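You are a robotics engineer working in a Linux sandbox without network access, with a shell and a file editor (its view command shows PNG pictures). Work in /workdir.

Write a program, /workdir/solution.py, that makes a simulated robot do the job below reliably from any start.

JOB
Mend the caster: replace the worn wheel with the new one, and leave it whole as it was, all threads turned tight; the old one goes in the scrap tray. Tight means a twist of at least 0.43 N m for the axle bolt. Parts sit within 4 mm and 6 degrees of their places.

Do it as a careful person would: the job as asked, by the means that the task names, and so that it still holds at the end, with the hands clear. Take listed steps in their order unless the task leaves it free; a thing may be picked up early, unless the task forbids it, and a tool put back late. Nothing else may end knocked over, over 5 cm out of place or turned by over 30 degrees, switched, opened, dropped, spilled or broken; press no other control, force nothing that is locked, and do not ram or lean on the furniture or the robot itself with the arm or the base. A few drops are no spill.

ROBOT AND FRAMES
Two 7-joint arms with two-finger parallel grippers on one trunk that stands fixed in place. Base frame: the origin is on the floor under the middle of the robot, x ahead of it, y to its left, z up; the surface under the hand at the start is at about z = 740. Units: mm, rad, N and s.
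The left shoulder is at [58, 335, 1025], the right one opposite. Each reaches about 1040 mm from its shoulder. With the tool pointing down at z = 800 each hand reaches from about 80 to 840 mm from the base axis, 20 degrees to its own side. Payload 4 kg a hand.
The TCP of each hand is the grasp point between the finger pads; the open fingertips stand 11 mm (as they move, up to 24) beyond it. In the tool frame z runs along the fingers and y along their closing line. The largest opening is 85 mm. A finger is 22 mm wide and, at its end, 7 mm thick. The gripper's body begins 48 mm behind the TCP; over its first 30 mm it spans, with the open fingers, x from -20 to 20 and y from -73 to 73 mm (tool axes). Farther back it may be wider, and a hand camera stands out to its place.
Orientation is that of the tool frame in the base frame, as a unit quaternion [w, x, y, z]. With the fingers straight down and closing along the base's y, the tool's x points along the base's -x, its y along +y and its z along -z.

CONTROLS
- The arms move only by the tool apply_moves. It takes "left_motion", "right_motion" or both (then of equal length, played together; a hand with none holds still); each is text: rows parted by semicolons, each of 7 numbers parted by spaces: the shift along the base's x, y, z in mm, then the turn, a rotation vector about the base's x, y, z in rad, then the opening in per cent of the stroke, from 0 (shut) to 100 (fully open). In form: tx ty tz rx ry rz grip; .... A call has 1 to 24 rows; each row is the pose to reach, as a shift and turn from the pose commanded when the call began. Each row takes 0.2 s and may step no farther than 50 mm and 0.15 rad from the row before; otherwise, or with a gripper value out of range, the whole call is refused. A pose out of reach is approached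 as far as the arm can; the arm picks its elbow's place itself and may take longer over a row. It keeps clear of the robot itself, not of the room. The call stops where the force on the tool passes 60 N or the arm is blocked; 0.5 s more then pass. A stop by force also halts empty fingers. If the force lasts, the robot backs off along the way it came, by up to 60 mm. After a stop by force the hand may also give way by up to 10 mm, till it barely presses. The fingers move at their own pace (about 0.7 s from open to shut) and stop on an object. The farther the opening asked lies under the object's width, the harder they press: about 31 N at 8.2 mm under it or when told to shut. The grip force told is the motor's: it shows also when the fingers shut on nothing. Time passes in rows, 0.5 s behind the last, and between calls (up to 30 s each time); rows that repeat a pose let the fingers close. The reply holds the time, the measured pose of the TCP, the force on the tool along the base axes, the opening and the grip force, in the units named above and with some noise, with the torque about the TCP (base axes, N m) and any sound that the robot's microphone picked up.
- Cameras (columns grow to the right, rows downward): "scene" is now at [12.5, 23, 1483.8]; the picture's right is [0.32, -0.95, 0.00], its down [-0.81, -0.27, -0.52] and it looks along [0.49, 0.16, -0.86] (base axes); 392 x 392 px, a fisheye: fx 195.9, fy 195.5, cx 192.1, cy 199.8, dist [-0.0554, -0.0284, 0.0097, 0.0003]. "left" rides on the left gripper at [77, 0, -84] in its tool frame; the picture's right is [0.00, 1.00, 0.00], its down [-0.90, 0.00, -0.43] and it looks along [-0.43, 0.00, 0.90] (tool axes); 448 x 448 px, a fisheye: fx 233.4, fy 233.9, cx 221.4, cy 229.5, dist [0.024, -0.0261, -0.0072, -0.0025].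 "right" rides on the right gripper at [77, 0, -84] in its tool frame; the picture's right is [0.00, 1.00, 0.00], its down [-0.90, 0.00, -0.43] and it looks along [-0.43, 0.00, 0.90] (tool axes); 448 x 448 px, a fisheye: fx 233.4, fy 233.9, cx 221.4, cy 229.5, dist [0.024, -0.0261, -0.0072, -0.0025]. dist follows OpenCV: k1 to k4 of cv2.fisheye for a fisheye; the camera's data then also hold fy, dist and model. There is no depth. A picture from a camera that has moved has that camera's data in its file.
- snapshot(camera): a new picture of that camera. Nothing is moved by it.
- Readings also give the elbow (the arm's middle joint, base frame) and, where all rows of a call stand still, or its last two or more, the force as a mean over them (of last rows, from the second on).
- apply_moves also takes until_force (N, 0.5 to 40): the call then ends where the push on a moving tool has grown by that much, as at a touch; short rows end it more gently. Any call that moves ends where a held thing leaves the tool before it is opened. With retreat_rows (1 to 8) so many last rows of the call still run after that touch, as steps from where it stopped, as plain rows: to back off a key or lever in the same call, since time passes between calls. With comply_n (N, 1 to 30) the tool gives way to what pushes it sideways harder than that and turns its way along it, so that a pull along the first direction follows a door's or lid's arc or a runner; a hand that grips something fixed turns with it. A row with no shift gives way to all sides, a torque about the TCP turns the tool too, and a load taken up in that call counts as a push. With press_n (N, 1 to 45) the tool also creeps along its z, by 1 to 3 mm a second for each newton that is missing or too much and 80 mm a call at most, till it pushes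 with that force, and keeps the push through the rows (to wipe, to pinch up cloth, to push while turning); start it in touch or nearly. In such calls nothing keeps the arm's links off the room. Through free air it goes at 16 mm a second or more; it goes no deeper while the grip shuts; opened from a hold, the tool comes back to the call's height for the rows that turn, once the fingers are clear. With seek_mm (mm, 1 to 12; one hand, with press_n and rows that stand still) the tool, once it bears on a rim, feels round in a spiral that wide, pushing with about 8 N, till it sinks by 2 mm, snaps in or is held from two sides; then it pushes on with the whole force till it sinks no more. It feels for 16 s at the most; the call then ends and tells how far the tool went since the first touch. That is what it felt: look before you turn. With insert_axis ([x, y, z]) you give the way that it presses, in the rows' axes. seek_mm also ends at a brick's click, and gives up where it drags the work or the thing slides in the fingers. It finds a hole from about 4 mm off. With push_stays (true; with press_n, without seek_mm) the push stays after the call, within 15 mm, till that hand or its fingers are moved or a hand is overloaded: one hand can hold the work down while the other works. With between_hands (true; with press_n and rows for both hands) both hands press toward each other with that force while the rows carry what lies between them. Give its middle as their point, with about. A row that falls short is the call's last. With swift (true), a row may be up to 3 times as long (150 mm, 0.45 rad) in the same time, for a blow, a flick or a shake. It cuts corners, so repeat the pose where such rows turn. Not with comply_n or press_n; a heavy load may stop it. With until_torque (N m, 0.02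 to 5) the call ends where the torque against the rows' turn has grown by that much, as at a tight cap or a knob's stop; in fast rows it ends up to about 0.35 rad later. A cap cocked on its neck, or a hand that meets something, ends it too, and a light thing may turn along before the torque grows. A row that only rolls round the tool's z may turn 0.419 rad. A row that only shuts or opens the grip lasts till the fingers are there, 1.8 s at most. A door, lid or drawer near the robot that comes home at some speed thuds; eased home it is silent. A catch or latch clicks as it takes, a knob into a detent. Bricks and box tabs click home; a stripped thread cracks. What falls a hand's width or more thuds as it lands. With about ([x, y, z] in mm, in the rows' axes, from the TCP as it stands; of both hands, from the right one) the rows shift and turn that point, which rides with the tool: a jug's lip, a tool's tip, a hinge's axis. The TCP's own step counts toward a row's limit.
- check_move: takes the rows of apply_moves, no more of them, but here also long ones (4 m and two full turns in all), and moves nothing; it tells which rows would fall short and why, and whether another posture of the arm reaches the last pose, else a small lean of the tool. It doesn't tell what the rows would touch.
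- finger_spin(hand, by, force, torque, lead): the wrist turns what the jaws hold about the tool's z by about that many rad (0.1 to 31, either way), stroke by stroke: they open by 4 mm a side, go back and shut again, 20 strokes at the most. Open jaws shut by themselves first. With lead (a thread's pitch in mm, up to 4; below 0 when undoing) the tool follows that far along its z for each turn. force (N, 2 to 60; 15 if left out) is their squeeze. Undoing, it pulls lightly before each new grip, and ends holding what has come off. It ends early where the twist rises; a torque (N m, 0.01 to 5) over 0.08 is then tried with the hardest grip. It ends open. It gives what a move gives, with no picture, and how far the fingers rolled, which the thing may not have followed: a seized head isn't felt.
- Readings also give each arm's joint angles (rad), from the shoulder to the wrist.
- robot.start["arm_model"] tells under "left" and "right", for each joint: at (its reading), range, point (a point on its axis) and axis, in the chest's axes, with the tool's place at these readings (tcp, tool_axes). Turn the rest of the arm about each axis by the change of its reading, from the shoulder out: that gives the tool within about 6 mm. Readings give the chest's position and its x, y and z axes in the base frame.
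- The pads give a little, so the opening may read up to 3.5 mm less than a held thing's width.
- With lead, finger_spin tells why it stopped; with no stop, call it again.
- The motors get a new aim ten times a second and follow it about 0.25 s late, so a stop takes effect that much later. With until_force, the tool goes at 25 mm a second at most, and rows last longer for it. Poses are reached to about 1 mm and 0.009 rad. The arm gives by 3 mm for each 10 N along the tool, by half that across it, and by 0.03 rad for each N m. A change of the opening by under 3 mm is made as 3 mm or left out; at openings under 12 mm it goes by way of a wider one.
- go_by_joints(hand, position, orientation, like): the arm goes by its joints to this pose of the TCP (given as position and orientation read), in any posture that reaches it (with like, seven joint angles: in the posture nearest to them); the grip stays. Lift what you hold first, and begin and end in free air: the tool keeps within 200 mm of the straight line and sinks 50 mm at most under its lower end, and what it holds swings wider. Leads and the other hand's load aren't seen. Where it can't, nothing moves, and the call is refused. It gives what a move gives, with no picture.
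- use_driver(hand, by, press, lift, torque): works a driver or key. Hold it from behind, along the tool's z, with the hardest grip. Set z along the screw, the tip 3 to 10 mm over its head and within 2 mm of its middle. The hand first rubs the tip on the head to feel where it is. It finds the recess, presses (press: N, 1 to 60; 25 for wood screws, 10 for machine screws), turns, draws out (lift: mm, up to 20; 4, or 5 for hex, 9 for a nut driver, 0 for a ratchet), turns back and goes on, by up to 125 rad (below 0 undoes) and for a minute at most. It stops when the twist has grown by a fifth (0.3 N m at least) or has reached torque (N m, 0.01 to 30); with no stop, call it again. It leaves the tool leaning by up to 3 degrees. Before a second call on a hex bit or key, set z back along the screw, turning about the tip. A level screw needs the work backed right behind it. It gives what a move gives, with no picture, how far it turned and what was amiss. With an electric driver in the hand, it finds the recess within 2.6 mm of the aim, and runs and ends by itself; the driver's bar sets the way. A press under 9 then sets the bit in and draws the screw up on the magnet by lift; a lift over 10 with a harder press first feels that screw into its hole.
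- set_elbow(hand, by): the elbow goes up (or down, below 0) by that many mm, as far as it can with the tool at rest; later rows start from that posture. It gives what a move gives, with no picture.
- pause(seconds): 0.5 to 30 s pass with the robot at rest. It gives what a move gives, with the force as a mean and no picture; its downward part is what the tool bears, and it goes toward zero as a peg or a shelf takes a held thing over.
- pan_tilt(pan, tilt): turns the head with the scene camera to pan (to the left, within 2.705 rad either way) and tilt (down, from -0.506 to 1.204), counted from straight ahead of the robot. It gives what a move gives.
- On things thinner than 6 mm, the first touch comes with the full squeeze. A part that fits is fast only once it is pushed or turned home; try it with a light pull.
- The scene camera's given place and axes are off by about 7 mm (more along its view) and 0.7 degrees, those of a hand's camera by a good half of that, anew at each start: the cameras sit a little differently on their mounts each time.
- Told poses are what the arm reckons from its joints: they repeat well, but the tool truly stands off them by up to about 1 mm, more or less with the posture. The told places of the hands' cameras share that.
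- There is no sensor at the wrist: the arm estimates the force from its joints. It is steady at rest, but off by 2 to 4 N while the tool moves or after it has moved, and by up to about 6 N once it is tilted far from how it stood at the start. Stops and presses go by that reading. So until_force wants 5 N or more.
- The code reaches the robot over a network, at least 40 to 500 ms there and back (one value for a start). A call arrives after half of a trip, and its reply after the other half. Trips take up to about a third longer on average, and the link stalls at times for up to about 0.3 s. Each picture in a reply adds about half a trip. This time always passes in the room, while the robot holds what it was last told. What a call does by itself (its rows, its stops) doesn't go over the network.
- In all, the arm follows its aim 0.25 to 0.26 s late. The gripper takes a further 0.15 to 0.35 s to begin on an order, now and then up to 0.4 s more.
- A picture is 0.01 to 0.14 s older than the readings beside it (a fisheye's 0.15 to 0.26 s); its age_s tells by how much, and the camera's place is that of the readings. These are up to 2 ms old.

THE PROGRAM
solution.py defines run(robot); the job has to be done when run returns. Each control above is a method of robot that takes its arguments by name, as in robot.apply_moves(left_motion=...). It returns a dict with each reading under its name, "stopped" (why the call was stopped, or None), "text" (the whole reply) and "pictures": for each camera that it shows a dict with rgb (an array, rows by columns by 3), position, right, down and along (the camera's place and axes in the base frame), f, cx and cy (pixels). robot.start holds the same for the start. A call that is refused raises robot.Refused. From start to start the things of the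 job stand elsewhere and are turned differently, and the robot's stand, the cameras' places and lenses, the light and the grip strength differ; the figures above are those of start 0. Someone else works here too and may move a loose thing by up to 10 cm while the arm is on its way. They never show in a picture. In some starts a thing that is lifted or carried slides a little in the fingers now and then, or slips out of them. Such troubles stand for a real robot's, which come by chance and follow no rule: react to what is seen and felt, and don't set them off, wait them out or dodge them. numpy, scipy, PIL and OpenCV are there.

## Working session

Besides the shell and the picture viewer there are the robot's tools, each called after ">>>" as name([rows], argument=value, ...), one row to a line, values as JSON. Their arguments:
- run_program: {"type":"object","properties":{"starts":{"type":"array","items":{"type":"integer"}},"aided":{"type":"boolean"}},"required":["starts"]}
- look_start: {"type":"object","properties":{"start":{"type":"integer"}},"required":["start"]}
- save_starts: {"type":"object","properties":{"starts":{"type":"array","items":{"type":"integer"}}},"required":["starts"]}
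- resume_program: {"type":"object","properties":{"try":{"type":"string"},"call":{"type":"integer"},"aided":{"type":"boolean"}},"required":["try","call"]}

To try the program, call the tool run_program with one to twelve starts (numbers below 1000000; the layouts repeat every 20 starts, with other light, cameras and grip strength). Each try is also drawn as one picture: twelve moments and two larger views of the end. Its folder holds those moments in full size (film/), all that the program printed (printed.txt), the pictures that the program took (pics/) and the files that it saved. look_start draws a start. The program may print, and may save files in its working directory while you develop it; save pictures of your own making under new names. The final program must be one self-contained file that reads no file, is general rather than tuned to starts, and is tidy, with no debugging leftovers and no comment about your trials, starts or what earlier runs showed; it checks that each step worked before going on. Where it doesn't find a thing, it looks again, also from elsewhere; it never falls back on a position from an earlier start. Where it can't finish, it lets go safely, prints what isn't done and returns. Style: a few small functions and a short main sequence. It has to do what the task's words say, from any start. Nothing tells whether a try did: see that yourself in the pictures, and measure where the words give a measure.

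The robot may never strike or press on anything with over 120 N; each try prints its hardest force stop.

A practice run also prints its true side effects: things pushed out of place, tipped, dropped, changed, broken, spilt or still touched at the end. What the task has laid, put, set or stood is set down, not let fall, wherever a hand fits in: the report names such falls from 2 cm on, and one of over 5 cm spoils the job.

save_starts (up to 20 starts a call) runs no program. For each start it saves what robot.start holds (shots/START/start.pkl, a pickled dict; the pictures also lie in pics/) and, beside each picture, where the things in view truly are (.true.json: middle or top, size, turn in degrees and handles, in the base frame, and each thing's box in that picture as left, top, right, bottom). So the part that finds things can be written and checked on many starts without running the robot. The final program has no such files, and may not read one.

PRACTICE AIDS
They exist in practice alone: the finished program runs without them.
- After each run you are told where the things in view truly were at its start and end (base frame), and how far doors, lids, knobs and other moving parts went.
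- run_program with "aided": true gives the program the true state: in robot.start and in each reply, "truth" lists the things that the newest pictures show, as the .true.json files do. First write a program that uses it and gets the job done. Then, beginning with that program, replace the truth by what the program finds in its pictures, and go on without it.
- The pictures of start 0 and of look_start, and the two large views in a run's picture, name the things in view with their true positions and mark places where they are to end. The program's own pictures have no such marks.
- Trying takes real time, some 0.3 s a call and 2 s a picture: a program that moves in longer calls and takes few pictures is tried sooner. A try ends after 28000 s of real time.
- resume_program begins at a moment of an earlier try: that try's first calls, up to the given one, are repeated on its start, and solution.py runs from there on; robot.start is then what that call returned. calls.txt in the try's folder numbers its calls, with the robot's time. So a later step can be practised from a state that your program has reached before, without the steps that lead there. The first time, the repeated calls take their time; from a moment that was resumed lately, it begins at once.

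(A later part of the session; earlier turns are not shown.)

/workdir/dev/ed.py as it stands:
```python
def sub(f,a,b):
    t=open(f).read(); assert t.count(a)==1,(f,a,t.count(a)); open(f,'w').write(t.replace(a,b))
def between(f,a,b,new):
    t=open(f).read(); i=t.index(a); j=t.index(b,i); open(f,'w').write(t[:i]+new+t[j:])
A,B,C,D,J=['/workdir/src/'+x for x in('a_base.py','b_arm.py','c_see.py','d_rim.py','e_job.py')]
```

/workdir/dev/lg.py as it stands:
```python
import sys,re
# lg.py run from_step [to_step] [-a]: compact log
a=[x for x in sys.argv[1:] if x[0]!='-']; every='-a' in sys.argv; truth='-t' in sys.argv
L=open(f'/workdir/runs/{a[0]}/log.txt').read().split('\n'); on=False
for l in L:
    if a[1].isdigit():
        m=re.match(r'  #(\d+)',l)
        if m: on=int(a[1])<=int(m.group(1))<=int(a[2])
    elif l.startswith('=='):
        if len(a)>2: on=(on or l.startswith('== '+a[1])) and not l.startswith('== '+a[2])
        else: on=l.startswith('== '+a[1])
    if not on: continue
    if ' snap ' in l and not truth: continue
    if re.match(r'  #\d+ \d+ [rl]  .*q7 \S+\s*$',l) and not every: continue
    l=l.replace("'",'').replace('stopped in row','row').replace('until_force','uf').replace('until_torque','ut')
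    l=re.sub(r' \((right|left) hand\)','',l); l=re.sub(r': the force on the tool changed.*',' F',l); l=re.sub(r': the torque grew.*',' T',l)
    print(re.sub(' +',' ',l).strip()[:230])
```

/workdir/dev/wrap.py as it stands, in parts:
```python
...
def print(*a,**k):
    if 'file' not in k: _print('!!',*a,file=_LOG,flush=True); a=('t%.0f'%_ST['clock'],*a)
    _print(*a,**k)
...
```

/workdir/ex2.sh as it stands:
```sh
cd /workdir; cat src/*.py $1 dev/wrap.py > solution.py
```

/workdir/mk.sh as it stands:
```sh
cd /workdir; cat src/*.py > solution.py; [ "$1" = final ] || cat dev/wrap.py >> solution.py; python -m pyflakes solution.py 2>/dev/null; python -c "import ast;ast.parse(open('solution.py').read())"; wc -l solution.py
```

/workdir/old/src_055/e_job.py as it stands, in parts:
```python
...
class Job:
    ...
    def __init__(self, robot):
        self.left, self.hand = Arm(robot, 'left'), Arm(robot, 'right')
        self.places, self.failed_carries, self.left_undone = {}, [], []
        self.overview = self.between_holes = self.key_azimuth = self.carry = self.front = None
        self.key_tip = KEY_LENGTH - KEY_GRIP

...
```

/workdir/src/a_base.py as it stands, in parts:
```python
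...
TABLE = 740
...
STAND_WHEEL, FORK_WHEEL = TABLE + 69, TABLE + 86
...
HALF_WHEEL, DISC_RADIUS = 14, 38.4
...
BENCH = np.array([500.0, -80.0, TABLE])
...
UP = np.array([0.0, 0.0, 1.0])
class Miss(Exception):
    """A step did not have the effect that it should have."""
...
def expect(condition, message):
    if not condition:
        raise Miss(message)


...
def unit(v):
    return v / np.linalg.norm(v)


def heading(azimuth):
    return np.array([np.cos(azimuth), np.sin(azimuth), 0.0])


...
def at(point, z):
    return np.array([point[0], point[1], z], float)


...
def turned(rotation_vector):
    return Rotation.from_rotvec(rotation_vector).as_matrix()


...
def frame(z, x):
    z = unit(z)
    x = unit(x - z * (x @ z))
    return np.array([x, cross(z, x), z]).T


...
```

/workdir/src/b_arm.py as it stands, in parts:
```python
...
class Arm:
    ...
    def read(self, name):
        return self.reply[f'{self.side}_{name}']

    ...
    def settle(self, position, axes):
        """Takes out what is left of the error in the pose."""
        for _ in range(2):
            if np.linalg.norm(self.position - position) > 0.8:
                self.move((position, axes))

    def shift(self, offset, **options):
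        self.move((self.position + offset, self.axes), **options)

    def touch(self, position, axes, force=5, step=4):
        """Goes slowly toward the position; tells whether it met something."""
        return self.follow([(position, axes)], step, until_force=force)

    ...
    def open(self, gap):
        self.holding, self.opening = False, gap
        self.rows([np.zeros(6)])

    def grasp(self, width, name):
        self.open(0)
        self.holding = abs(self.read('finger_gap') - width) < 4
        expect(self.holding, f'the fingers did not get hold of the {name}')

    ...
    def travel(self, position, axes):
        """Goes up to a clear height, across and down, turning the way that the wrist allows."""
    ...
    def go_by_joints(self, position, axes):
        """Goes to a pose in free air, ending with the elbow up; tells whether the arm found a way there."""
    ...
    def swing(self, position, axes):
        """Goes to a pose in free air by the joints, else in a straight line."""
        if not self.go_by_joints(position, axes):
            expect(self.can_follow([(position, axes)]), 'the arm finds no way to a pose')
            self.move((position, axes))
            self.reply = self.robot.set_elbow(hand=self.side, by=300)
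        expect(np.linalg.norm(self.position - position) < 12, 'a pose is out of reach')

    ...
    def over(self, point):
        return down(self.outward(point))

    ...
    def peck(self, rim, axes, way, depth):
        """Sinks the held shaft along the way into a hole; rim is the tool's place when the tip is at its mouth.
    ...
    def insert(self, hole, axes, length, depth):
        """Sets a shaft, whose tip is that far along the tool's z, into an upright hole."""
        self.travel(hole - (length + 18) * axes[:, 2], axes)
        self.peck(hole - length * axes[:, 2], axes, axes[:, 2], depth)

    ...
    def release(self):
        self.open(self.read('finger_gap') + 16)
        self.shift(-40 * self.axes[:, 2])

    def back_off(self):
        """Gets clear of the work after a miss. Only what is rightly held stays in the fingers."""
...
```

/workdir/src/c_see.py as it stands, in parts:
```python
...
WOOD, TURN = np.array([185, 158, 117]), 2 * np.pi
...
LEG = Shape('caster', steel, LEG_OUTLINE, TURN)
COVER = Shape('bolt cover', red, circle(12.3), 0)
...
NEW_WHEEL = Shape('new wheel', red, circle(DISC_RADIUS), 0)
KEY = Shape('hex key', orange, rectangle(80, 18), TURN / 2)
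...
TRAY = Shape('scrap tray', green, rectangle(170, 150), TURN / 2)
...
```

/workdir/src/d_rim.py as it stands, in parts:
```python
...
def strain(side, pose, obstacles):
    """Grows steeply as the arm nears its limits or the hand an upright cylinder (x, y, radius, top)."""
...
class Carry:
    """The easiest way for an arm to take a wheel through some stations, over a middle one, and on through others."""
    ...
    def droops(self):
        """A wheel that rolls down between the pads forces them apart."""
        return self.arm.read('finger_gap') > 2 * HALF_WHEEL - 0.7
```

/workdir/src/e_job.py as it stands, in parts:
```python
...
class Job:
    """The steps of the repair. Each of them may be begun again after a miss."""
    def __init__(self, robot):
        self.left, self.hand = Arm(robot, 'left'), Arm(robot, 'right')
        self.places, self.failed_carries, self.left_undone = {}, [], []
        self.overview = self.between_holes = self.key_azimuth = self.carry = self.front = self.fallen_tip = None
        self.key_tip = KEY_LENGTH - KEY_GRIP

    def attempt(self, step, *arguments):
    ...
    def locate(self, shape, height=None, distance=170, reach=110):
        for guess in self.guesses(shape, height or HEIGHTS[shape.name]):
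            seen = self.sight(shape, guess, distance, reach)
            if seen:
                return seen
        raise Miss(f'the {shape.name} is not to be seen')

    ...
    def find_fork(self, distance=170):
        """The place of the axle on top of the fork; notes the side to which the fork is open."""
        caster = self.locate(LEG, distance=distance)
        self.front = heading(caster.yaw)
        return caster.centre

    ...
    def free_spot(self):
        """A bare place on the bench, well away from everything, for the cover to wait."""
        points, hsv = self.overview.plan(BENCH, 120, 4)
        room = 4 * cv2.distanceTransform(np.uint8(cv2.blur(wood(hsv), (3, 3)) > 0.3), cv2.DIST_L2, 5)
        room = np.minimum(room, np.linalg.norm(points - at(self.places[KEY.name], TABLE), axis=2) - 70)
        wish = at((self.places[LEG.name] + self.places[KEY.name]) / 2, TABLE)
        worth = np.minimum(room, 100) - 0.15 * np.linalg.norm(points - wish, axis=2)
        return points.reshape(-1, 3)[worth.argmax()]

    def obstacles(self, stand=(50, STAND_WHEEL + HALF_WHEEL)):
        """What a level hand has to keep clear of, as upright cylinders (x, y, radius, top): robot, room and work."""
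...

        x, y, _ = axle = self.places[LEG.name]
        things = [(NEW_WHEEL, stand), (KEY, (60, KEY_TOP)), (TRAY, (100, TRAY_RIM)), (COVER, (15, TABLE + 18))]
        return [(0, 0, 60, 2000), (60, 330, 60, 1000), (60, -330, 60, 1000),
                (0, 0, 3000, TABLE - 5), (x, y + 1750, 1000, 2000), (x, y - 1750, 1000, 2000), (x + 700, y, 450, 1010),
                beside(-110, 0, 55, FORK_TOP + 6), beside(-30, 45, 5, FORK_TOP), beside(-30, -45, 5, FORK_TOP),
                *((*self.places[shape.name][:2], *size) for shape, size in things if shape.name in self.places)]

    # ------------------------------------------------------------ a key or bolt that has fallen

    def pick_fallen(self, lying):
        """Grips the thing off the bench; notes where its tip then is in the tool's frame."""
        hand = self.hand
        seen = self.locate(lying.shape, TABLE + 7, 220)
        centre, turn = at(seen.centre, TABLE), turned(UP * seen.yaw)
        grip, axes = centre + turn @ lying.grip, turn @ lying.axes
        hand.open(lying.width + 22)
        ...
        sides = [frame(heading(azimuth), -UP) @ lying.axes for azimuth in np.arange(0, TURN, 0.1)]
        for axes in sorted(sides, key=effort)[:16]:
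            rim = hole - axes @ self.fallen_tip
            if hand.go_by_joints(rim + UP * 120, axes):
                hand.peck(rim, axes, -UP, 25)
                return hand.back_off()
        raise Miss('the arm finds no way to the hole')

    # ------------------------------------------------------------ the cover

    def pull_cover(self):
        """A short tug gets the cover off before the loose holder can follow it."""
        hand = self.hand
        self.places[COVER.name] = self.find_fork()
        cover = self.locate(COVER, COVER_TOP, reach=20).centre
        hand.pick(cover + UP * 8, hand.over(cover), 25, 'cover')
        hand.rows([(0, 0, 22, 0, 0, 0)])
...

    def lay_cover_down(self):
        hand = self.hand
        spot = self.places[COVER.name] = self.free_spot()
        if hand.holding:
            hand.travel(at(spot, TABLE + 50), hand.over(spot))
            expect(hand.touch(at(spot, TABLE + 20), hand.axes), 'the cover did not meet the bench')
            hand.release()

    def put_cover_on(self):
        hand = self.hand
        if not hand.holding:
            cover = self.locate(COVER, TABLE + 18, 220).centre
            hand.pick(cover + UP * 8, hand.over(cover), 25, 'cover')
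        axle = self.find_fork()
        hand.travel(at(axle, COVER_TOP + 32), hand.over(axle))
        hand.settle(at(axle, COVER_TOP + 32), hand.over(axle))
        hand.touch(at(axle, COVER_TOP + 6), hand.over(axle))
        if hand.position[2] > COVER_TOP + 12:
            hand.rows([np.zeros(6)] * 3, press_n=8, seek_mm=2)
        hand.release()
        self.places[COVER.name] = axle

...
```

View /workdir/runs/078_start2012/film.png

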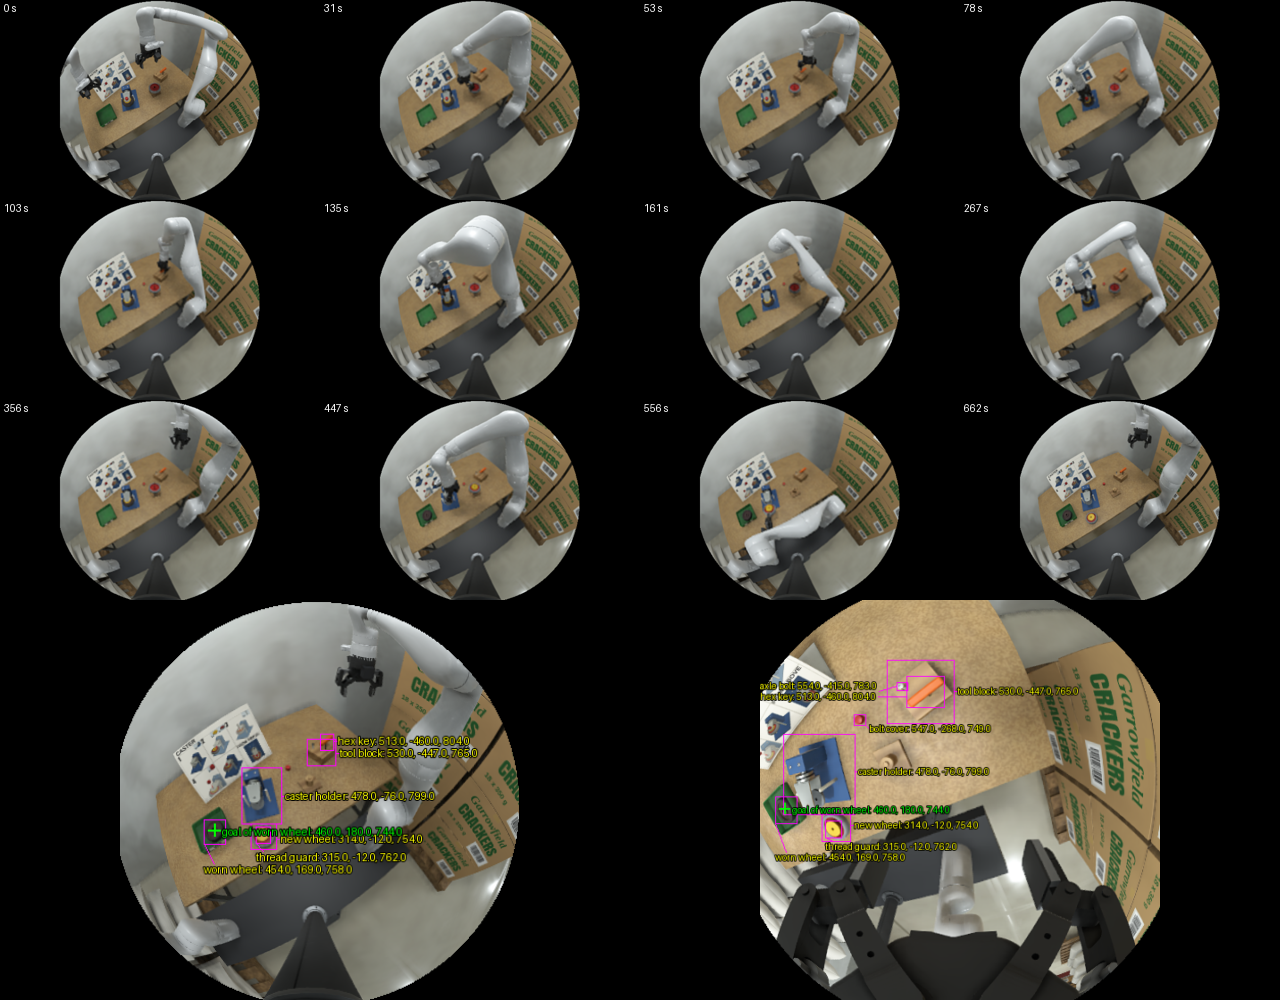

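```bash
cd /workdir && python - <<'E'
import re,glob
for f in sorted(glob.glob('runs/0[5-7]*/log.txt')):
    L=open(f).read().split('\n'); on=False; g=[]
    for l in L:
        if l.startswith('=='): on=l.startswith('== fit_new')
        m=re.search(r' ([rl]) .*gap(\S+)',l)
        if on and m and 24<float(m.group(2))<32: g.append(float(m.group(2)))
    if len(g)>3: print(f[5:-8].replace('start',''),g[0],g[1],g[2],g[3],'n',len(g),end=' | ')
E
grep -n "#17[3-9]\|#18[01]\|snap" runs/078_start2012/calls.txt | head -3; awk '$2>470 && $2<500' runs/078_start2012/calls.txt
```

```text
050_0 26.1 26.1 29.2 29.2 n 108 | 050_10 26.0 26.0 26.0 26.0 n 8 | 050_11 26.5 26.5 25.9 25.9 n 14 | 050_12 25.9 25.9 25.9 25.9 n 8 | 050_17 26.0 26.0 26.0 26.0 n 22 | 054_13 26.0 26.0 26.0 26.0 n 8 | 054_14 26.5 26.5 26.5 26.5 n 8 | 054_16 26.4 26.4 26.4 26.4 n 8 | 054_19 25.9 25.9 25.9 25.9 n 8 | 055_0 26.5 28.1 28.1 28.1 n 26 | 055_1 26.4 26.4 26.4 26.4 n 8 | 055_14 25.8 25.8 25.8 25.8 n 8 | 055_15 25.9 25.9 25.9 25.9 n 8 | 055_16 26.0 26.0 26.0 26.0 n 8 | 055_17 26.4 26.4 26.0 26.0 n 14 | 055_3 26.0 26.0 26.0 26.0 n 8 | 055_5 26.3 26.3 26.3 26.3 n 8 | 055_7 26.4 26.4 26.4 26.4 n 8 | 055_9 26.5 26.5 26.5 26.5 n 20 | 068_221 26.5 26.5 26.5 26.5 n 8 | 068_242 26.4 26.4 26.4 26.4 n 8 | 068_263 26.4 26.4 26.4 26.4 n 8 | 068_284 25.8 25.8 25.8 25.8 n 22 | 068_305 26.0 26.0 26.0 26.0 n 8 | 068_326 26.4 26.0 26.0 26.0 n 8 | 068_347 26.4 26.4 26.0 26.0 n 12 | 068_368 26.2 26.2 26.2 26.2 n 8 | 068_389 26.1 26.1 26.1 26.1 n 8 | 068_410 26.0 26.0 26.0 26.0 n 18 | 068_431 26.4 26.4 26.4 26.4 n 8 | 078_2002 26.4 26.0 26.0 26.0 n 8 | 078_2003 26.4 26.4 26.1 26.1 n 8 | 078_2004 26.2 26.2 26.2 26.2 n 8 | 078_2005 26.0 26.0 26.0 26.0 n 8 | 078_2006 26.0 26.0 26.0 26.0 n 8 | 078_2007 26.4 26.4 26.4 26.4 n 8 |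 078_2008 25.9 25.9 25.9 25.9 n 8 | 078_2010 26.5 26.5 26.5 26.5 n 8 | 078_2011 26.4 26.4 26.0 26.0 n 14 | 078_2012 26.5 27.5 27.3 27.3 n 110 | 078_2013 26.5 26.5 26.0 26.0 n 10 | 5:5 20.7 s snapshot
8:8 27.0 s snapshot
11:11 32.8 s snapshot
168 470.3 s snapshot
169 474.6 s go_by_joints
170 476.1 s apply_moves
171 482.4 s go_by_joints
172 482.8 s check_move
173 485.0 s apply_moves
174 488.1 s apply_moves
175 489.8 s apply_moves
176 491.6 s apply_moves
177 494.9 s apply_moves
178 496.7 s apply_moves
179 499.2 s apply_moves
```

```bash
cd /workdir && python dev/lg.py 055_start0 fit_new_wheel centre -a | cut -c1-110 | sed -n '9,26p'; python - <<'E'
import sys,re; sys.path.insert(0,'dev')
from ed import *
sub(D,"2 * HALF_WHEEL - 0.7","2 * HALF_WHEEL - 1.1")
E
cat > dev/x3.py <<'E'
def run(robot):
    job = Job(robot); hand = job.hand
    job.places.update({LEG.name: np.array([423.4,-57.4,854]), TRAY.name: np.array([460.,180,780]), KEY.name: np.array([512.,-461,860]), COVER.name: np.array([547.,-268,758]), NEW_WHEEL.name: np.array([412.,-299.4,823])})
    job.front = heading(np.radians(161.4))
    axle = at(job.places[LEG.name], FORK_WHEEL); wheel = np.array([411.9,-299.4,STAND_WHEEL])
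    before = axle + 100 * job.front
    first = [(wheel + UP * 160, 0.1, 40), (wheel, 0.1, 40), (wheel, 0.1, 0), (wheel + UP * 110, 0.1, 0)]
    last = [(before + UP * 95, 0.04, 0), (before, 0.04, 0), (axle, 0.04, 0), (axle, 0.04, 40), (axle + UP * 150, 0.04, 40)]
    job.carry = Carry(hand, first, last, np.array(job.obstacles(stand=(12, STAND_WHEEL - 8))), [])
    print(job.carry.last[0][0], hand.position)
    hand.opening = 0; hand.holding = True
    robot.snapshot(camera='right')
    job.attempt(job.fit_new_wheel)
    job.find_fork()
E
sh ex2.sh dev/x3.py
```

```text
#168 check every row is in reach
#169 412 l [366.3 -167.5 818.1] F[-2 -1 -0] tz0.74 gap46.0 q7 -1.34
#170 413 l [365.5 -167.7 819.5] F[-2 -1 0] tz0.76 gap46.0 q7 -1.34
#171 414 l [365.4 -167.7 818.6] F[-2 -1 -1] tz0.79 gap46.0 q7 -1.34
#172 417 l [406.2 -171.5 814.8] F[-4 0 -1] tz0.55 gap46.0 q7 -1.32 {uf: 8}
#173 418 l [405.8 -171.6 814.8] F[-5 0 -1] tz0.53 gap26.5 q7 -1.32
#174 420 l [406.1 -171.7 834.2] F[-3 -0 -2] tz0.59 gap28.1 q7 -1.30
#175 422 l [293.4 47.3 923.7] F[-2 -3 -2] tz0.53 gap28.1 q7 -1.30
#176 426 l [395.6 46.1 922.8] F[-2 -2 -4] tz0.34 gap28.1 q7 -1.18
#177 429 l [393.2 45.4 876.9] F[-5 -3 4] tz0.50 gap26.1 q7 -1.24 {uf: 12}
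#178 430 l [393.0 45.9 876.3] F[-4 -0 0] tz0.25 gap33.9 q7 -1.25
#179 431 l [392.9 45.7 876.3] F[-5 -1 1] tz0.24 gap26.1 q7 -1.25
#180 434 l [295.4 47.9 921.1] F[-3 -2 -3] tz0.50 gap26.1 q7 -1.28
#181 435 l [294.3 46.9 830.4] F[-4 -2 -3] tz0.55 gap26.1 q7 -1.38
#182 438 l [327.9 47.2 832.1] F[-2 -2 -4] tz0.66 gap26.1 q7 -1.35 {uf: 8}
#183 438 l [326.6 47.0 828.9] F[-1 -2 -0] tz0.54 gap26.1 q7 -1.36
#184 440 l [333.2 46.6 828.7] F[-2 -2 -2] tz0.27 gap26.1 q7 -1.34 {uf: 6} row 4 F
#185 440 l [331.6 47.2 829.5] F[1 -0 3] tz0.23 gap26.1 q7 -1.35
```

>>> resume_program(try="runs/078_start2012", call=177, aided=true)

```text
start 2012: the program ran to its end; ended at 556 s after 32 calls; force stops 0; side effects: none; picture: runs/079_start2012/film.png
truly, at the start (base frame, mm): caster holder middle [476.0, -74.0, 799.0], turned -108.0 degrees; new wheel middle [412.0, -300.0, 809.0], turned -93.0 degrees; thread guard middle [424.0, -57.0, 834.0], turned -108.0 degrees; bolt cover middle [424.0, -57.0, 863.0], turned -108.0 degrees; worn wheel middle [424.0, -57.0, 826.0], turned -108.0 degrees; scrap tray top [460.0, 180.0, 744.0], turned -90.0 degrees; scrap tray middle [460.0, 180.0, 760.0], turned -90.0 degrees; hex key middle [512.0, -461.0, 804.0], turned -77.0 degrees; wheel stand middle [412.0, -300.0, 770.0], turned -93.0 degrees; leaflet middle [746.0, -30.0, 873.0], turned -82.0 degrees; tool block middle [529.0, -447.0, 765.0], turned -77.0 degrees
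truly, at the end (base frame, mm): caster holder middle [475.0, -75.0, 799.0], turned -108.0 degrees; new wheel middle [410.0, -53.0, 826.0], turned -62.0 degrees; thread guard middle [409.0, -54.0, 834.0], turned -92.0 degrees; axle bolt middle [554.0, -415.0, 783.0], turned 34.0 degrees; bolt cover middle [547.0, -268.0, 749.0], turned -142.0 degrees; worn wheel middle [454.0, 169.0, 758.0], turned -68.0 degrees; scrap tray top [460.0, 180.0, 744.0], turned -90.0 degrees; wheel stand middle [412.0, -299.0, 770.0], turned -93.0 degrees; scrap tray middle [460.0, 180.0, 760.0], turned -90.0 degrees; hex key middle [513.0, -460.0, 804.0], turned -77.0 degrees; leaflet middle [746.0, -30.0, 873.0], turned -82.0 degrees; tool block middle [530.0, -447.0, 765.0], turned -77.0 degrees
t0 [280.16452915   2.47353392 923.23940271] [279.8   2.6 922.9]
t555 end
```

```bash
cd /workdir; python dev/lg.py 079_start2012 fit_new_wheel -a | cut -c1-100 | head -28; python dev/lg.py 078_start2009 return_key park_bolt -a | cut -c1-130 | grep -v "^#.*q7 [-0-9.]*$" | head -50
```

```text
== fit_new_wheel 0
#2 499 r [375.6 -30.1 923.7] F[2 -2 -3] tz-0.19 gap27.3 q7 1.86
#3 502 r [373.6 -28.3 876.2] F[-2 1 4] tz-0.26 gap25.9 q7 1.79 {uf: 12}
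#4 504 r [373.7 -28.0 875.6] F[1 -1 -2] tz-0.26 gap33.5 q7 1.79
#5 506 r [373.6 -27.8 875.5] F[1 -0 -1] tz-0.25 gap25.9 q7 1.79
#6 508 r [281.0 1.3 921.7] F[2 -1 -3] tz-0.35 gap25.9 q7 1.85
#7 510 r [280.3 2.4 830.9] F[2 -1 -3] tz-0.25 gap25.9 q7 1.76
#8 513 r [312.4 -8.4 831.7] F[1 -1 -4] tz-0.18 gap25.9 q7 1.75 {uf: 8}
#9 514 r [311.0 -8.0 828.7] F[3 -2 -1] tz-0.28 gap25.9 q7 1.76
#10 516 r [315.2 -9.5 828.1] F[2 -2 -1] tz-0.25 gap25.9 q7 1.75 {uf: 6} row 3 F
#11 517 r [314.1 -8.6 830.1] F[5 -3 -0] tz-0.35 gap25.9 q7 1.75
#12 519 r [317.8 -10.0 829.9] F[3 -3 -2] tz-0.24 gap25.9 q7 1.75 {uf: 6} row 4 F
#13 520 r [317.0 -10.2 828.3] F[4 -3 3] tz-0.17 gap25.9 q7 1.75
#14 521 r [316.8 -10.3 828.1] F[1 -2 1] tz-0.28 gap25.9 q7 1.74 {uf: 6} row 3 F
#15 522 r [316.9 -10.4 829.3] F[4 -4 3] tz-0.23 gap25.9 q7 1.74
#16 524 r [318.2 -10.2 828.9] F[4 -2 1] tz-0.14 gap25.9 q7 1.75 {uf: 6} row 3 F
#17 525 r [317.4 -10.6 827.7] F[6 -3 4] tz-0.03 gap25.9 q7 1.74
#18 526 r [317.6 -9.8 827.4] F[2 -2 -1] tz-0.28 gap25.9 q7 1.75 {uf: 6} row 3 F
#19 528 r [315.3 -9.3 830.2] F[2 -1 -4] tz-0.44 gap25.9 q7 1.75
#20 529 r [322.9 -12.3 830.0] F[2 -1 -4] tz-0.40 gap25.9 q7 1.75 {uf: 6} row 4 F
#21 530 r [321.9 -11.4 826.9] F[3 -1 -1] tz-0.51 gap25.9 q7 1.75
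#22 532 r [327.6 -13.6 827.3] F[0 -0 -1] tz-0.39 gap25.9 q7 1.74 {uf: 6} row 4 F
#23 533 r [325.8 -12.5 829.7] F[2 -0 -3] tz-0.43 gap25.9 q7 1.74
#24 536 r [357.7 -23.5 829.6] F[3 -2 -8] tz-0.28 gap25.9 q7 1.74 {uf: 6} row 11 F
#25 538 r [357.4 -23.1 829.5] F[4 -2 -10] tz-0.36 gap25.9 q7 1.74
#26 540 r [357.4 -23.0 830.1] F[2 -2 -1] tz-0.34 gap45.6 q7 1.74
#27 541 r [338.9 -10.2 831.3] F[2 -1 -0] tz-0.27 gap45.6 q7 1.76
#28 543 r [341.0 -9.2 979.3] F[2 -2 -1] tz-0.27 gap45.6 q7 1.96
== return_key 122
#70 125 r [432.3 -224.9 1005.5] F[-3 2 -1] tz0.07 gap0.0 q7 1.09 row 14: the held thing left the tool; the commanded pose is now t
!! return_key: it slipped out of the fingers
see hex key [519.3 -321.4 860.0] y74 g-1.5 m0.52 s0.51
see hex key [539.1 -265.3 860.0] y73 g-1.6 m0.52 s0.53
see hex key [539.0 -272.6 860.0] y75 g-2.0 m0.50 s0.53
see hex key [521.3 -251.1 860.0] y72 g0.8 m0.48 s0.50
see hex key [531.9 -268.4 860.0] y74 g-1.8 m0.51 s0.56
see hex key [544.1 -246.1 860.0] y73 g-1.8 m0.50 s0.53
see hex key [540.0 -267.7 860.0] y75 g-1.9 m0.49 s0.49
see hex key [554.0 -286.9 860.0] y76 g0.7 m0.60 s0.50
see hex key [551.6 -252.9 860.0] y74 g-1.8 m0.50 s0.53
see hex key [550.9 -240.6 860.0] y74 g-1.7 m0.50 s0.50
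see hex key [542.1 -266.6 860.0] y75 g-1.7 m0.49 s0.49
see hex key [523.2 -227.5 860.0] y68 g-0.0 m0.31 s0.30
see hex key [514.2 -277.7 860.0] y73 g0.7 m0.58 s0.59
see hex key [529.7 -275.1 860.0] y74 g-1.9 m0.52 s0.55
see hex key [542.7 -248.5 860.0] y73 g-1.8 m0.49 s0.49
see hex key [539.7 -268.2 860.0] y74 g-1.8 m0.49 s0.49
see hex key [493.7 -226.6 860.0] y56 g3.2 m0.33 s0.33
see tool block [479.8 -421.4 790.0] y235 g-0.7 m0.91 s1.00
== stand_up 196
see fallen key [537.6 -253.3 747.0] y162 g0.9 m0.49 s0.53
see fallen key [538.1 -250.9 747.0] y162 g-0.0 m0.63 s0.65
#136 219 r [540.3 -274.7 762.6] F[-0 2 -1] tz0.13 gap39.9 q7 -1.19 {uf: 5} row 16 F
REFUSED go_by_joints it found no way there; nothing moved {hand: right, position: [454.0781668193109, -413.99857926912046, 1013.30
REFUSED go_by_joints it found no way there; nothing moved {hand: right, position: [454.9437400065432, -411.4683426353106, 1013.309
REFUSED go_by_joints it found no way there; nothing moved {hand: right, position: [453.46952006074, -416.6025883875396, 1013.30952
#145 241 r [480.9 -448.0 891.7] F[-3 5 -2] tz-1.13 gap20.1 q7 1.65 {uf: 5} row 10 F
!! stand_up: it does not go into its hole
REFUSED go_by_joints it found no way there; nothing moved {hand: right, position: [454.0781668193109, -413.99857926912046, 1013.30
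REFUSED go_by_joints it found no way there; nothing moved {hand: right, position: [454.9437400065432, -411.4683426353106, 1013.309
REFUSED go_by_joints it found no way there; nothing moved {hand: right, position: [453.46952006074, -416.6025883875396, 1013.30952
#248 394 r [480.9 -448.4 892.2] F[-3 7 -1] tz-1.24 gap20.1 q7 1.65 {uf: 5} row 11 F
!! stand_up: it does not go into its hole
REFUSED go_by_joints it found no way there; nothing moved {hand: right, position: [454.0781668193109, -413.99857926912046, 1013.30
REFUSED go_by_joints it found no way there; nothing moved {hand: right, position: [454.9437400065432, -411.4683426353106, 1013.309
REFUSED go_by_joints it found no way there; nothing moved {hand: right, position: [453.46952006074, -416.6025883875396, 1013.30952
#350 547 r [480.5 -448.0 892.0] F[-2 5 -1] tz-1.13 gap20.1 q7 1.65 {uf: 5} row 11 F
!! stand_up: it does not go into its hole
REFUSED go_by_joints it found no way there; nothing moved {hand: right, position: [454.0781668193109, -413.99857926912046, 1013.30
REFUSED go_by_joints it found no way there; nothing moved {hand: right, position: [454.9437400065432, -411.4683426353106, 1013.309
REFUSED go_by_joints it found no way there; nothing moved {hand: right, position: [453.46952006074, -416.6025883875396, 1013.30952
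#452 699 r [481.1 -448.1 891.9] F[-2 6 -1] tz-1.13 gap20.1 q7 1.65 {uf: 5} row 11 F
!! stand_up: it does not go into its hole
REFUSED go_by_joints it found no way there; nothing moved {hand: right, position: [454.0781668193109, -413.99857926912046, 1013.30
REFUSED go_by_joints it found no way there; nothing moved {hand: right, position: [454.9437400065432, -411.4683426353106, 1013.309
REFUSED go_by_joints it found no way there; nothing moved {hand: right, position: [453.46952006074, -416.6025883875396, 1013.30952
#555 852 r [481.2 -447.9 892.2] F[-3 5 -2] tz-1.24 gap20.1 q7 1.66 {uf: 5} row 11 F
!! stand_up: it does not go into its hole
```

View /workdir/runs/078_start2009/film.png

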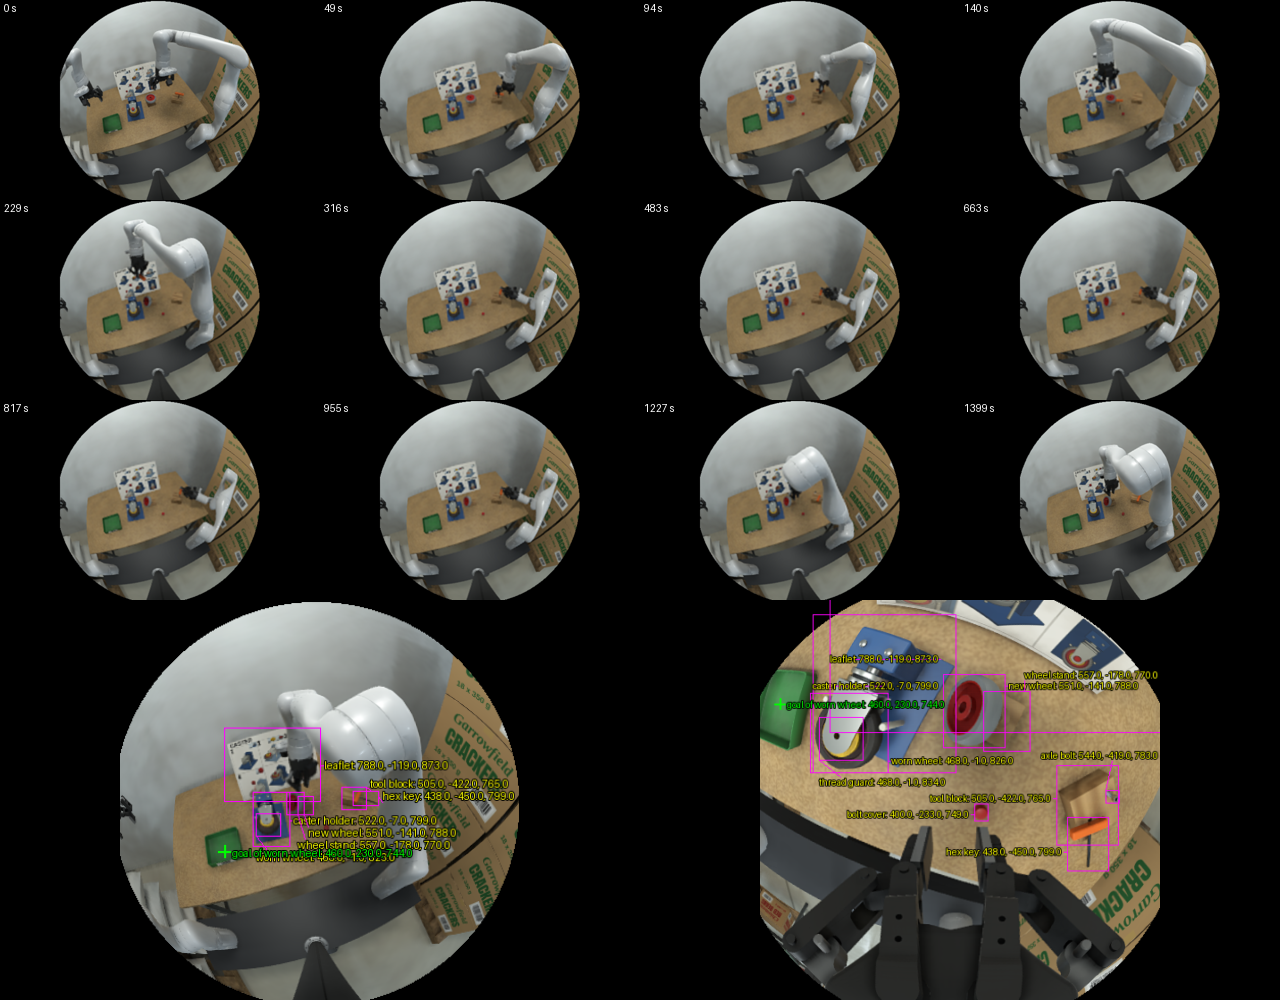

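```bash
cd /workdir && python - <<'E'
import re
last=None
for l in open('runs/078_start2009/log.txt'):
    if ' snap ' in l:
        n=re.search(r'#(\d+)',l).group(1)
        cur=tuple(re.search(k+r' \[[^\]]*\] y\S+ t\d+',l).group(0) if re.search(k+r' \[',l) else None for k in('new wheel','hex key','olt cover'))
        if int(n)<140 and cur!=last: print(n,cur)
        last=cur
E
python dev/lg.py 078_start2009 133 152 -a | cut -c1-110 | grep -v REFUSED; cat dev/pic.py | head -20; ls runs/078_start2009/pics | grep png | sed -n '30,42p' | tr '\n' ' '
```

```text
5 ('new wheel [557 -176 809] y-90 t0', 'hex key [481 -422 804] y-125 t0', 'olt cover [468 0 863] y-97 t0')
47 ('new wheel [557 -176 809] y-90 t0', 'hex key [481 -422 804] y-125 t0', 'olt cover [400 -233 749] y-127 t0')
57 ('new wheel [557 -176 809] y-90 t0', 'hex key [408 -48 970] y-141 t0', 'olt cover [400 -233 749] y-127 t0')
74 ('new wheel [557 -176 809] y-90 t0', 'hex key [501 -238 757] y-106 t90', 'olt cover [400 -233 749] y-127 t0')
107 ('new wheel [557 -176 809] y-90 t0', None, 'olt cover [400 -233 749] y-127 t0')
110 ('new wheel [557 -176 809] y-90 t0', 'hex key [501 -238 757] y-106 t90', 'olt cover [400 -233 749] y-127 t0')
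122 ('new wheel [557 -176 809] y-90 t0', None, 'olt cover [400 -233 749] y-127 t0')
125 ('new wheel [557 -176 809] y-90 t0', 'hex key [501 -238 757] y-106 t90', 'olt cover [400 -233 749] y-127 t0')
#133 214 r [540.5 -275.4 786.1] F[-2 1 -0] tz0.07 gap39.9 q7 -1.22
#134 215 r [539.6 -273.6 786.4] F[-2 1 -1] tz0.08 gap39.9 q7 -1.22
#135 216 r [540.3 -275.1 786.6] F[-2 1 -1] tz0.06 gap39.9 q7 -1.22
#136 219 r [540.3 -274.7 762.6] F[-0 2 -1] tz0.13 gap39.9 q7 -1.19 {uf: 5} row 16 F
#137 220 r [540.1 -274.6 763.7] F[-1 2 -1] tz0.10 gap39.9 q7 -1.20
#138 222 r [540.2 -274.6 764.3] F[-0 2 1] tz0.09 gap20.5 q7 -1.20
#139 223 r [540.3 -274.3 793.6] F[-0 2 -3] tz-0.07 gap20.5 q7 -1.24
#140 229 r [504.1 -102.0 1140.3] F[-2 -0 -1] tz0.03 gap20.1 q7 0.01
#141 230 r [499.9 -80.1 1140.2] F[-1 1 -2] tz0.13 gap20.1 q7 0.22
#142 236 r go_by_joints [481.1 -448.5 1013.0] F[-2 6 -2] tz-1.32 gap20.1 q7 1.40
#143 238 r [480.9 -447.2 907.8] F[-0 6 -3] tz-1.12 gap20.1 q7 1.63
#144 239 r [481.6 -448.3 907.2] F[0 7 -3] tz-1.17 gap20.1 q7 1.62
#145 241 r [480.9 -448.0 891.7] F[-3 5 -2] tz-1.13 gap20.1 q7 1.65 {uf: 5} row 10 F
#146 243 r [480.6 -449.0 891.7] F[-3 7 3] tz-1.44 gap20.1 q7 1.65
#147 244 r [481.5 -448.9 891.8] F[-3 5 2] tz-1.15 gap20.1 q7 1.65
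#148 246 r [482.4 -448.5 891.8] F[-3 5 3] tz-1.18 gap20.1 q7 1.65
#149 247 r [481.9 -448.0 891.8] F[-4 6 4] tz-1.27 gap20.1 q7 1.65
#150 249 r [481.2 -447.5 892.0] F[-2 6 4] tz-1.26 gap20.1 q7 1.65
#151 250 r [480.4 -447.6 891.9] F[-3 5 3] tz-1.19 gap20.1 q7 1.66
#152 252 r [479.6 -448.9 891.8] F[-2 4 3] tz-0.96 gap20.1 q7 1.65
import sys,re,glob
sys.path.insert(0,'/workdir/dev')
from cam import *
# pic.py half res  run:step:k[:z] ... -> /tmp/m.png ; k-th snapshot of the step, rectified below the camera (half=0: raw)
half,res=float(sys.argv[1]),float(sys.argv[2]); ims=[]
for a in sys.argv[3:]:
    run,step,k,*z=a.split(':'); t=open(f'/workdir/runs/{run}/log.txt').read()
    n=int(k) if step=='#' else int(re.findall(r'#(\d+) snap',t[t.index('== '+step):])[int(k)])
    c=loadpic(sorted(glob.glob(f'/workdir/runs/{run}/pics/*_right.png'))[1+re.findall(r'#(\d+) snap',t).index(str(n))])
    ims.append(plane(c,[*c['position'][:2],float(z[0]) if z else 854],[0,-1,0],[-1,0,0],half,res) if half else c['rgb'])
w=min(len(ims),4)
while len(ims)%w: ims.append(0*ims[0])
Image.fromarray(np.vstack([np.hstack(ims[i:i+w]) for i in range(0,len(ims),w)])).save('/tmp/m.png')
137_right.png 140_right.png 143_right.png 147_right.png 150_right.png 154_right.png 157_right.png 735_right.png 751_right.png 762_right.png 765_right.png 768_right.png 771_right.png 
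```

```bash
cd /workdir && python - <<'E'
import sys,re; sys.path.insert(0,'dev')
from ed import *
sub(J,'''        """A bare place on the bench, well away from everything, for the cover to wait."""''','''        """A bare place on the bench, well away from everything."""''')
sub(J,'''        room = np.minimum(room, np.linalg.norm(points - at(self.places[KEY.name], TABLE), axis=2) - 70)
''','''        for shape in (KEY, COVER):
            room = np.minimum(room, np.linalg.norm(points - at(self.places[shape.name], TABLE), axis=2) - 70)
''')
between(J,"    # ------------------------------------------------------------ a key or bolt that has fallen","    # ------------------------------------------------------------ the cover",'''    # ------------------------------------------------------------ things that lie on the bench

    def lay_down(self, shape):
        hand = self.hand
        spot = self.places[shape.name] = self.free_spot()
        hand.travel(at(spot, TABLE + 50), hand.over(spot))
        expect(hand.touch(at(spot, TABLE + 15), hand.axes), f'the {shape.name} did not meet the bench')
        hand.release()

    def pick_fallen(self, lying):
        """Grips the thing off the bench and draws it out from under the wheels; tells where its tip is in the hand."""
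        hand = self.hand
        seen = self.locate(lying.shape, TABLE + 7, 220)
        centre, turn = at(seen.centre, TABLE), turned(UP * seen.yaw)
        grip, axes = centre + turn @ lying.grip, turn @ lying.axes
        hand.open(lying.width + 22)
        hand.travel(grip + UP * 24, axes)
        hand.settle(grip + UP * 24, axes)
        expect(hand.touch(grip - UP * 10, axes, step=2), 'the fingers did not meet the bench')
        hand.shift(UP * 1.2)
        hand.grasp(lying.width, lying.shape.name)
        tip = (centre + turn @ lying.tip - hand.position) @ axes
        away = min((at(grip - self.places[shape.name], 0) for shape in (LEG, NEW_WHEEL)), key=np.linalg.norm)
        hand.shift(UP * 15, step=5)
        hand.touch(hand.position + unit(away) * max(155 - np.linalg.norm(away), 0), axes)
        return tip

    def stand_up(self, lying, hole):
        """Turns a fallen thing upright and stands it in the hole, from the side where the arm has most room.

        If that has missed, it sits askew in the fingers; it is then first laid flat and gripped anew.
        """
        def effort(axes):
            return sum(strain(hand.side, (hole + UP * rise - axes @ (tip + UP * back), axes), obstacles)
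                       for rise, back in ((120, 0), (-30, 0), (-30, 45)))

        hand, obstacles = self.hand, np.array(self.obstacles())
        if hand.holding:
            hand.shift(UP * 100)
            hand.swing(BENCH + UP * 400, hand.over(BENCH))
            self.lay_down(lying.shape)
        tip = self.pick_fallen(lying)
        hand.travel(BENCH + UP * 400, hand.over(BENCH))
        sides = [frame(heading(azimuth), -UP) @ lying.axes for azimuth in np.arange(0, TURN, 0.1)]
        for axes in sorted(sides, key=effort)[:16]:
            if hand.go_by_joints(hole + UP * 120 - axes @ tip, axes):
                hand.peck(hole - axes @ tip, axes, -UP, 25)
                return hand.back_off()
        raise Miss('the arm finds no way to the hole')

''')
between(J,"    def lay_cover_down(self):","    def put_cover_on(self):",'''    def lay_cover_down(self):
        if self.hand.holding:
            self.lay_down(COVER)

''')
sub(J,"self.overview = self.between_holes = self.key_azimuth = self.carry = self.front = self.fallen_tip = None","self.overview = self.between_holes = self.key_azimuth = self.carry = self.front = None")
E
sh mk.sh
```

```text
1136 solution.py
```

>>> run_program(starts=[2009,2012], aided=true)

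```text
start 2009: the program ran to its end; ended at 679 s after 319 calls; force stops 0; side effects: none; picture: runs/080_start2009/film.png
truly, at the start (base frame, mm): caster holder middle [523.0, -7.0, 799.0], turned -97.0 degrees; new wheel middle [557.0, -176.0, 809.0], turned -90.0 degrees; thread guard middle [468.0, 0.0, 834.0], turned -97.0 degrees; bolt cover middle [468.0, 0.0, 863.0], turned -97.0 degrees; worn wheel middle [468.0, 0.0, 826.0], turned -97.0 degrees; scrap tray top [460.0, 230.0, 744.0], turned -90.0 degrees; hex key middle [481.0, -422.0, 804.0], turned -125.0 degrees; wheel stand middle [557.0, -176.0, 770.0], turned -90.0 degrees; scrap tray middle [460.0, 230.0, 760.0], turned -90.0 degrees; tool block middle [503.0, -425.0, 765.0], turned -125.0 degrees
truly, at the end (base frame, mm): caster holder middle [522.0, -7.0, 799.0], turned -97.0 degrees; new wheel middle [467.0, 0.0, 826.0], turned -62.0 degrees; thread guard middle [468.0, 0.0, 834.0], turned -71.0 degrees; axle bolt middle [408.0, -76.0, 749.0], turned 123.0 degrees; bolt cover middle [416.0, -216.0, 749.0], turned -118.0 degrees; worn wheel middle [453.0, 216.0, 758.0], turned -57.0 degrees; scrap tray top [460.0, 230.0, 744.0], turned -90.0 degrees; wheel stand middle [557.0, -176.0, 770.0], turned -90.0 degrees; hex key middle [481.0, -420.0, 804.0], turned -125.0 degrees; leaflet middle [788.0, -119.0, 873.0], turned -90.0 degrees; tool block middle [502.0, -425.0, 765.0], turned -125.0 degrees; scrap tray middle [460.0, 230.0, 760.0], turned -90.0 degrees
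t578 stand_up: a pose is out of reach
t588 stand_up: a pose is out of reach
t598 stand_up: a pose is out of reach
t637 stand_up: the fallen bolt is not to be seen
t677 stand_up: the fallen bolt is not to be seen
t679 Not done: run bolt down, tighten bolt, return key, put cover on, press cover, clear away
t679 end

start 2012: the program ran to its end; ended at 808 s after 352 calls; force stops 1, the hardest at 60 N; side effects: none; picture: runs/080_start2012/film.png
truly, at the start (base frame, mm): caster holder middle [476.0, -74.0, 799.0], turned -108.0 degrees; new wheel middle [412.0, -300.0, 809.0], turned -93.0 degrees; thread guard middle [424.0, -57.0, 834.0], turned -108.0 degrees; bolt cover middle [424.0, -57.0, 863.0], turned -108.0 degrees; worn wheel middle [424.0, -57.0, 826.0], turned -108.0 degrees; scrap tray top [460.0, 180.0, 744.0], turned -90.0 degrees; scrap tray middle [460.0, 180.0, 760.0], turned -90.0 degrees; hex key middle [512.0, -461.0, 804.0], turned -77.0 degrees; wheel stand middle [412.0, -300.0, 770.0], turned -93.0 degrees; leaflet middle [746.0, -30.0, 873.0], turned -82.0 degrees; tool block middle [529.0, -447.0, 765.0], turned -77.0 degrees
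truly, at the end (base frame, mm): caster holder middle [475.0, -75.0, 799.0], turned -108.0 degrees; new wheel middle [412.0, -64.0, 826.0], turned -101.0 degrees; thread guard middle [361.0, 30.0, 754.0], turned 133.0 degrees; axle bolt middle [553.0, -415.0, 783.0], turned 41.0 degrees; bolt cover middle [547.0, -267.0, 749.0], turned -138.0 degrees; worn wheel middle [455.0, 168.0, 758.0], turned -69.0 degrees; scrap tray top [460.0, 180.0, 744.0], turned -90.0 degrees; scrap tray middle [460.0, 180.0, 760.0], turned -90.0 degrees; wheel stand middle [406.0, -341.0, 770.0], turned -113.0 degrees; leaflet middle [746.0, -30.0, 873.0], turned -82.0 degrees; hex key middle [512.0, -463.0, 804.0], turned -77.0 degrees; tool block middle [530.0, -447.0, 765.0], turned -77.0 degrees
t588 move_guard: it does not go into its hole
t718 centre_new_wheel: the fingers did not get hold of the guard
t740 centre_new_wheel: the fingers did not get hold of the guard
t761 centre_new_wheel: the fingers did not get hold of the guard
t782 centre_new_wheel: the fingers did not get hold of the guard
t804 centre_new_wheel: the fingers did not get hold of the guard
t808 Not done: centre new wheel, put bolt in, run bolt down, tighten bolt, return key, put cover on, press cover, clear away
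t808 end
```

```bash
cd /workdir && python dev/lg.py 080_start2009 put_bolt_in -a -t | sed -E 's/snap .*(axle bolt [^;]*);.*/snap \1/' | cut -c1-130 | head -52
```

```text
== put_bolt_in 530
#236 533 r [465.3 -407.7 933.9] F[-1 0 -3] tz-0.05 gap72.9 q7 -0.09
#238 snap axle bolt [542 -421 783] y44 t0
see axle bolt [541.5 -421.3 818.0] y-0 g0.4 m0.86 s1.00
#239 536 r [465.1 -407.1 933.6] F[-1 0 -3] tz-0.06 gap31.7 q7 -0.09
#240 537 r [541.7 -421.2 859.5] F[-3 1 0] tz-0.01 gap31.7 q7 -0.11
#241 540 r [541.3 -421.4 825.1] F[-2 2 1] tz0.13 gap31.7 q7 -0.12 {uf: 8}
#242 541 r [541.3 -421.2 826.1] F[-3 2 0] tz0.12 gap12.9 q7 -0.12
#243 544 r [542.0 -420.6 871.8] F[-1 2 -0] tz-0.18 gap12.9 q7 -0.11 {uf: 10}
#244 547 r [406.9 -48.3 969.8] F[-1 1 -2] tz-0.04 gap10.9 q7 -0.21
#246 snap axle bolt [408 -48 961] y90 t0
see caster [467.7 0.2 854.0] y173 g0.7 m0.95 s1.00
#247 551 r [468.4 -0.0 949.0] F[-2 3 -1] tz0.11 gap10.9 q7 -0.21
#248 552 r [467.0 0.2 944.5] F[-1 1 -1] tz0.12 gap10.9 q7 -0.22
#249 552 r [468.2 0.0 945.8] F[-0 2 -1] tz0.02 gap10.9 q7 -0.22
#250 558 r [468.1 0.6 898.5] F[-2 1 -1] tz0.00 gap10.9 q7 -0.26 {uf: 5}
#251 559 r [468.0 0.7 897.3] F[-2 1 -0] tz0.00 gap10.9 q7 -0.26 {uf: 5} row 4 F
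#252 560 r [468.0 0.7 897.3] F[-2 1 -1] tz-0.03 gap26.7 q7 -0.26
#253 562 r [468.0 0.4 938.0] F[-2 3 -1] tz-0.03 gap26.7 q7 -0.24
```

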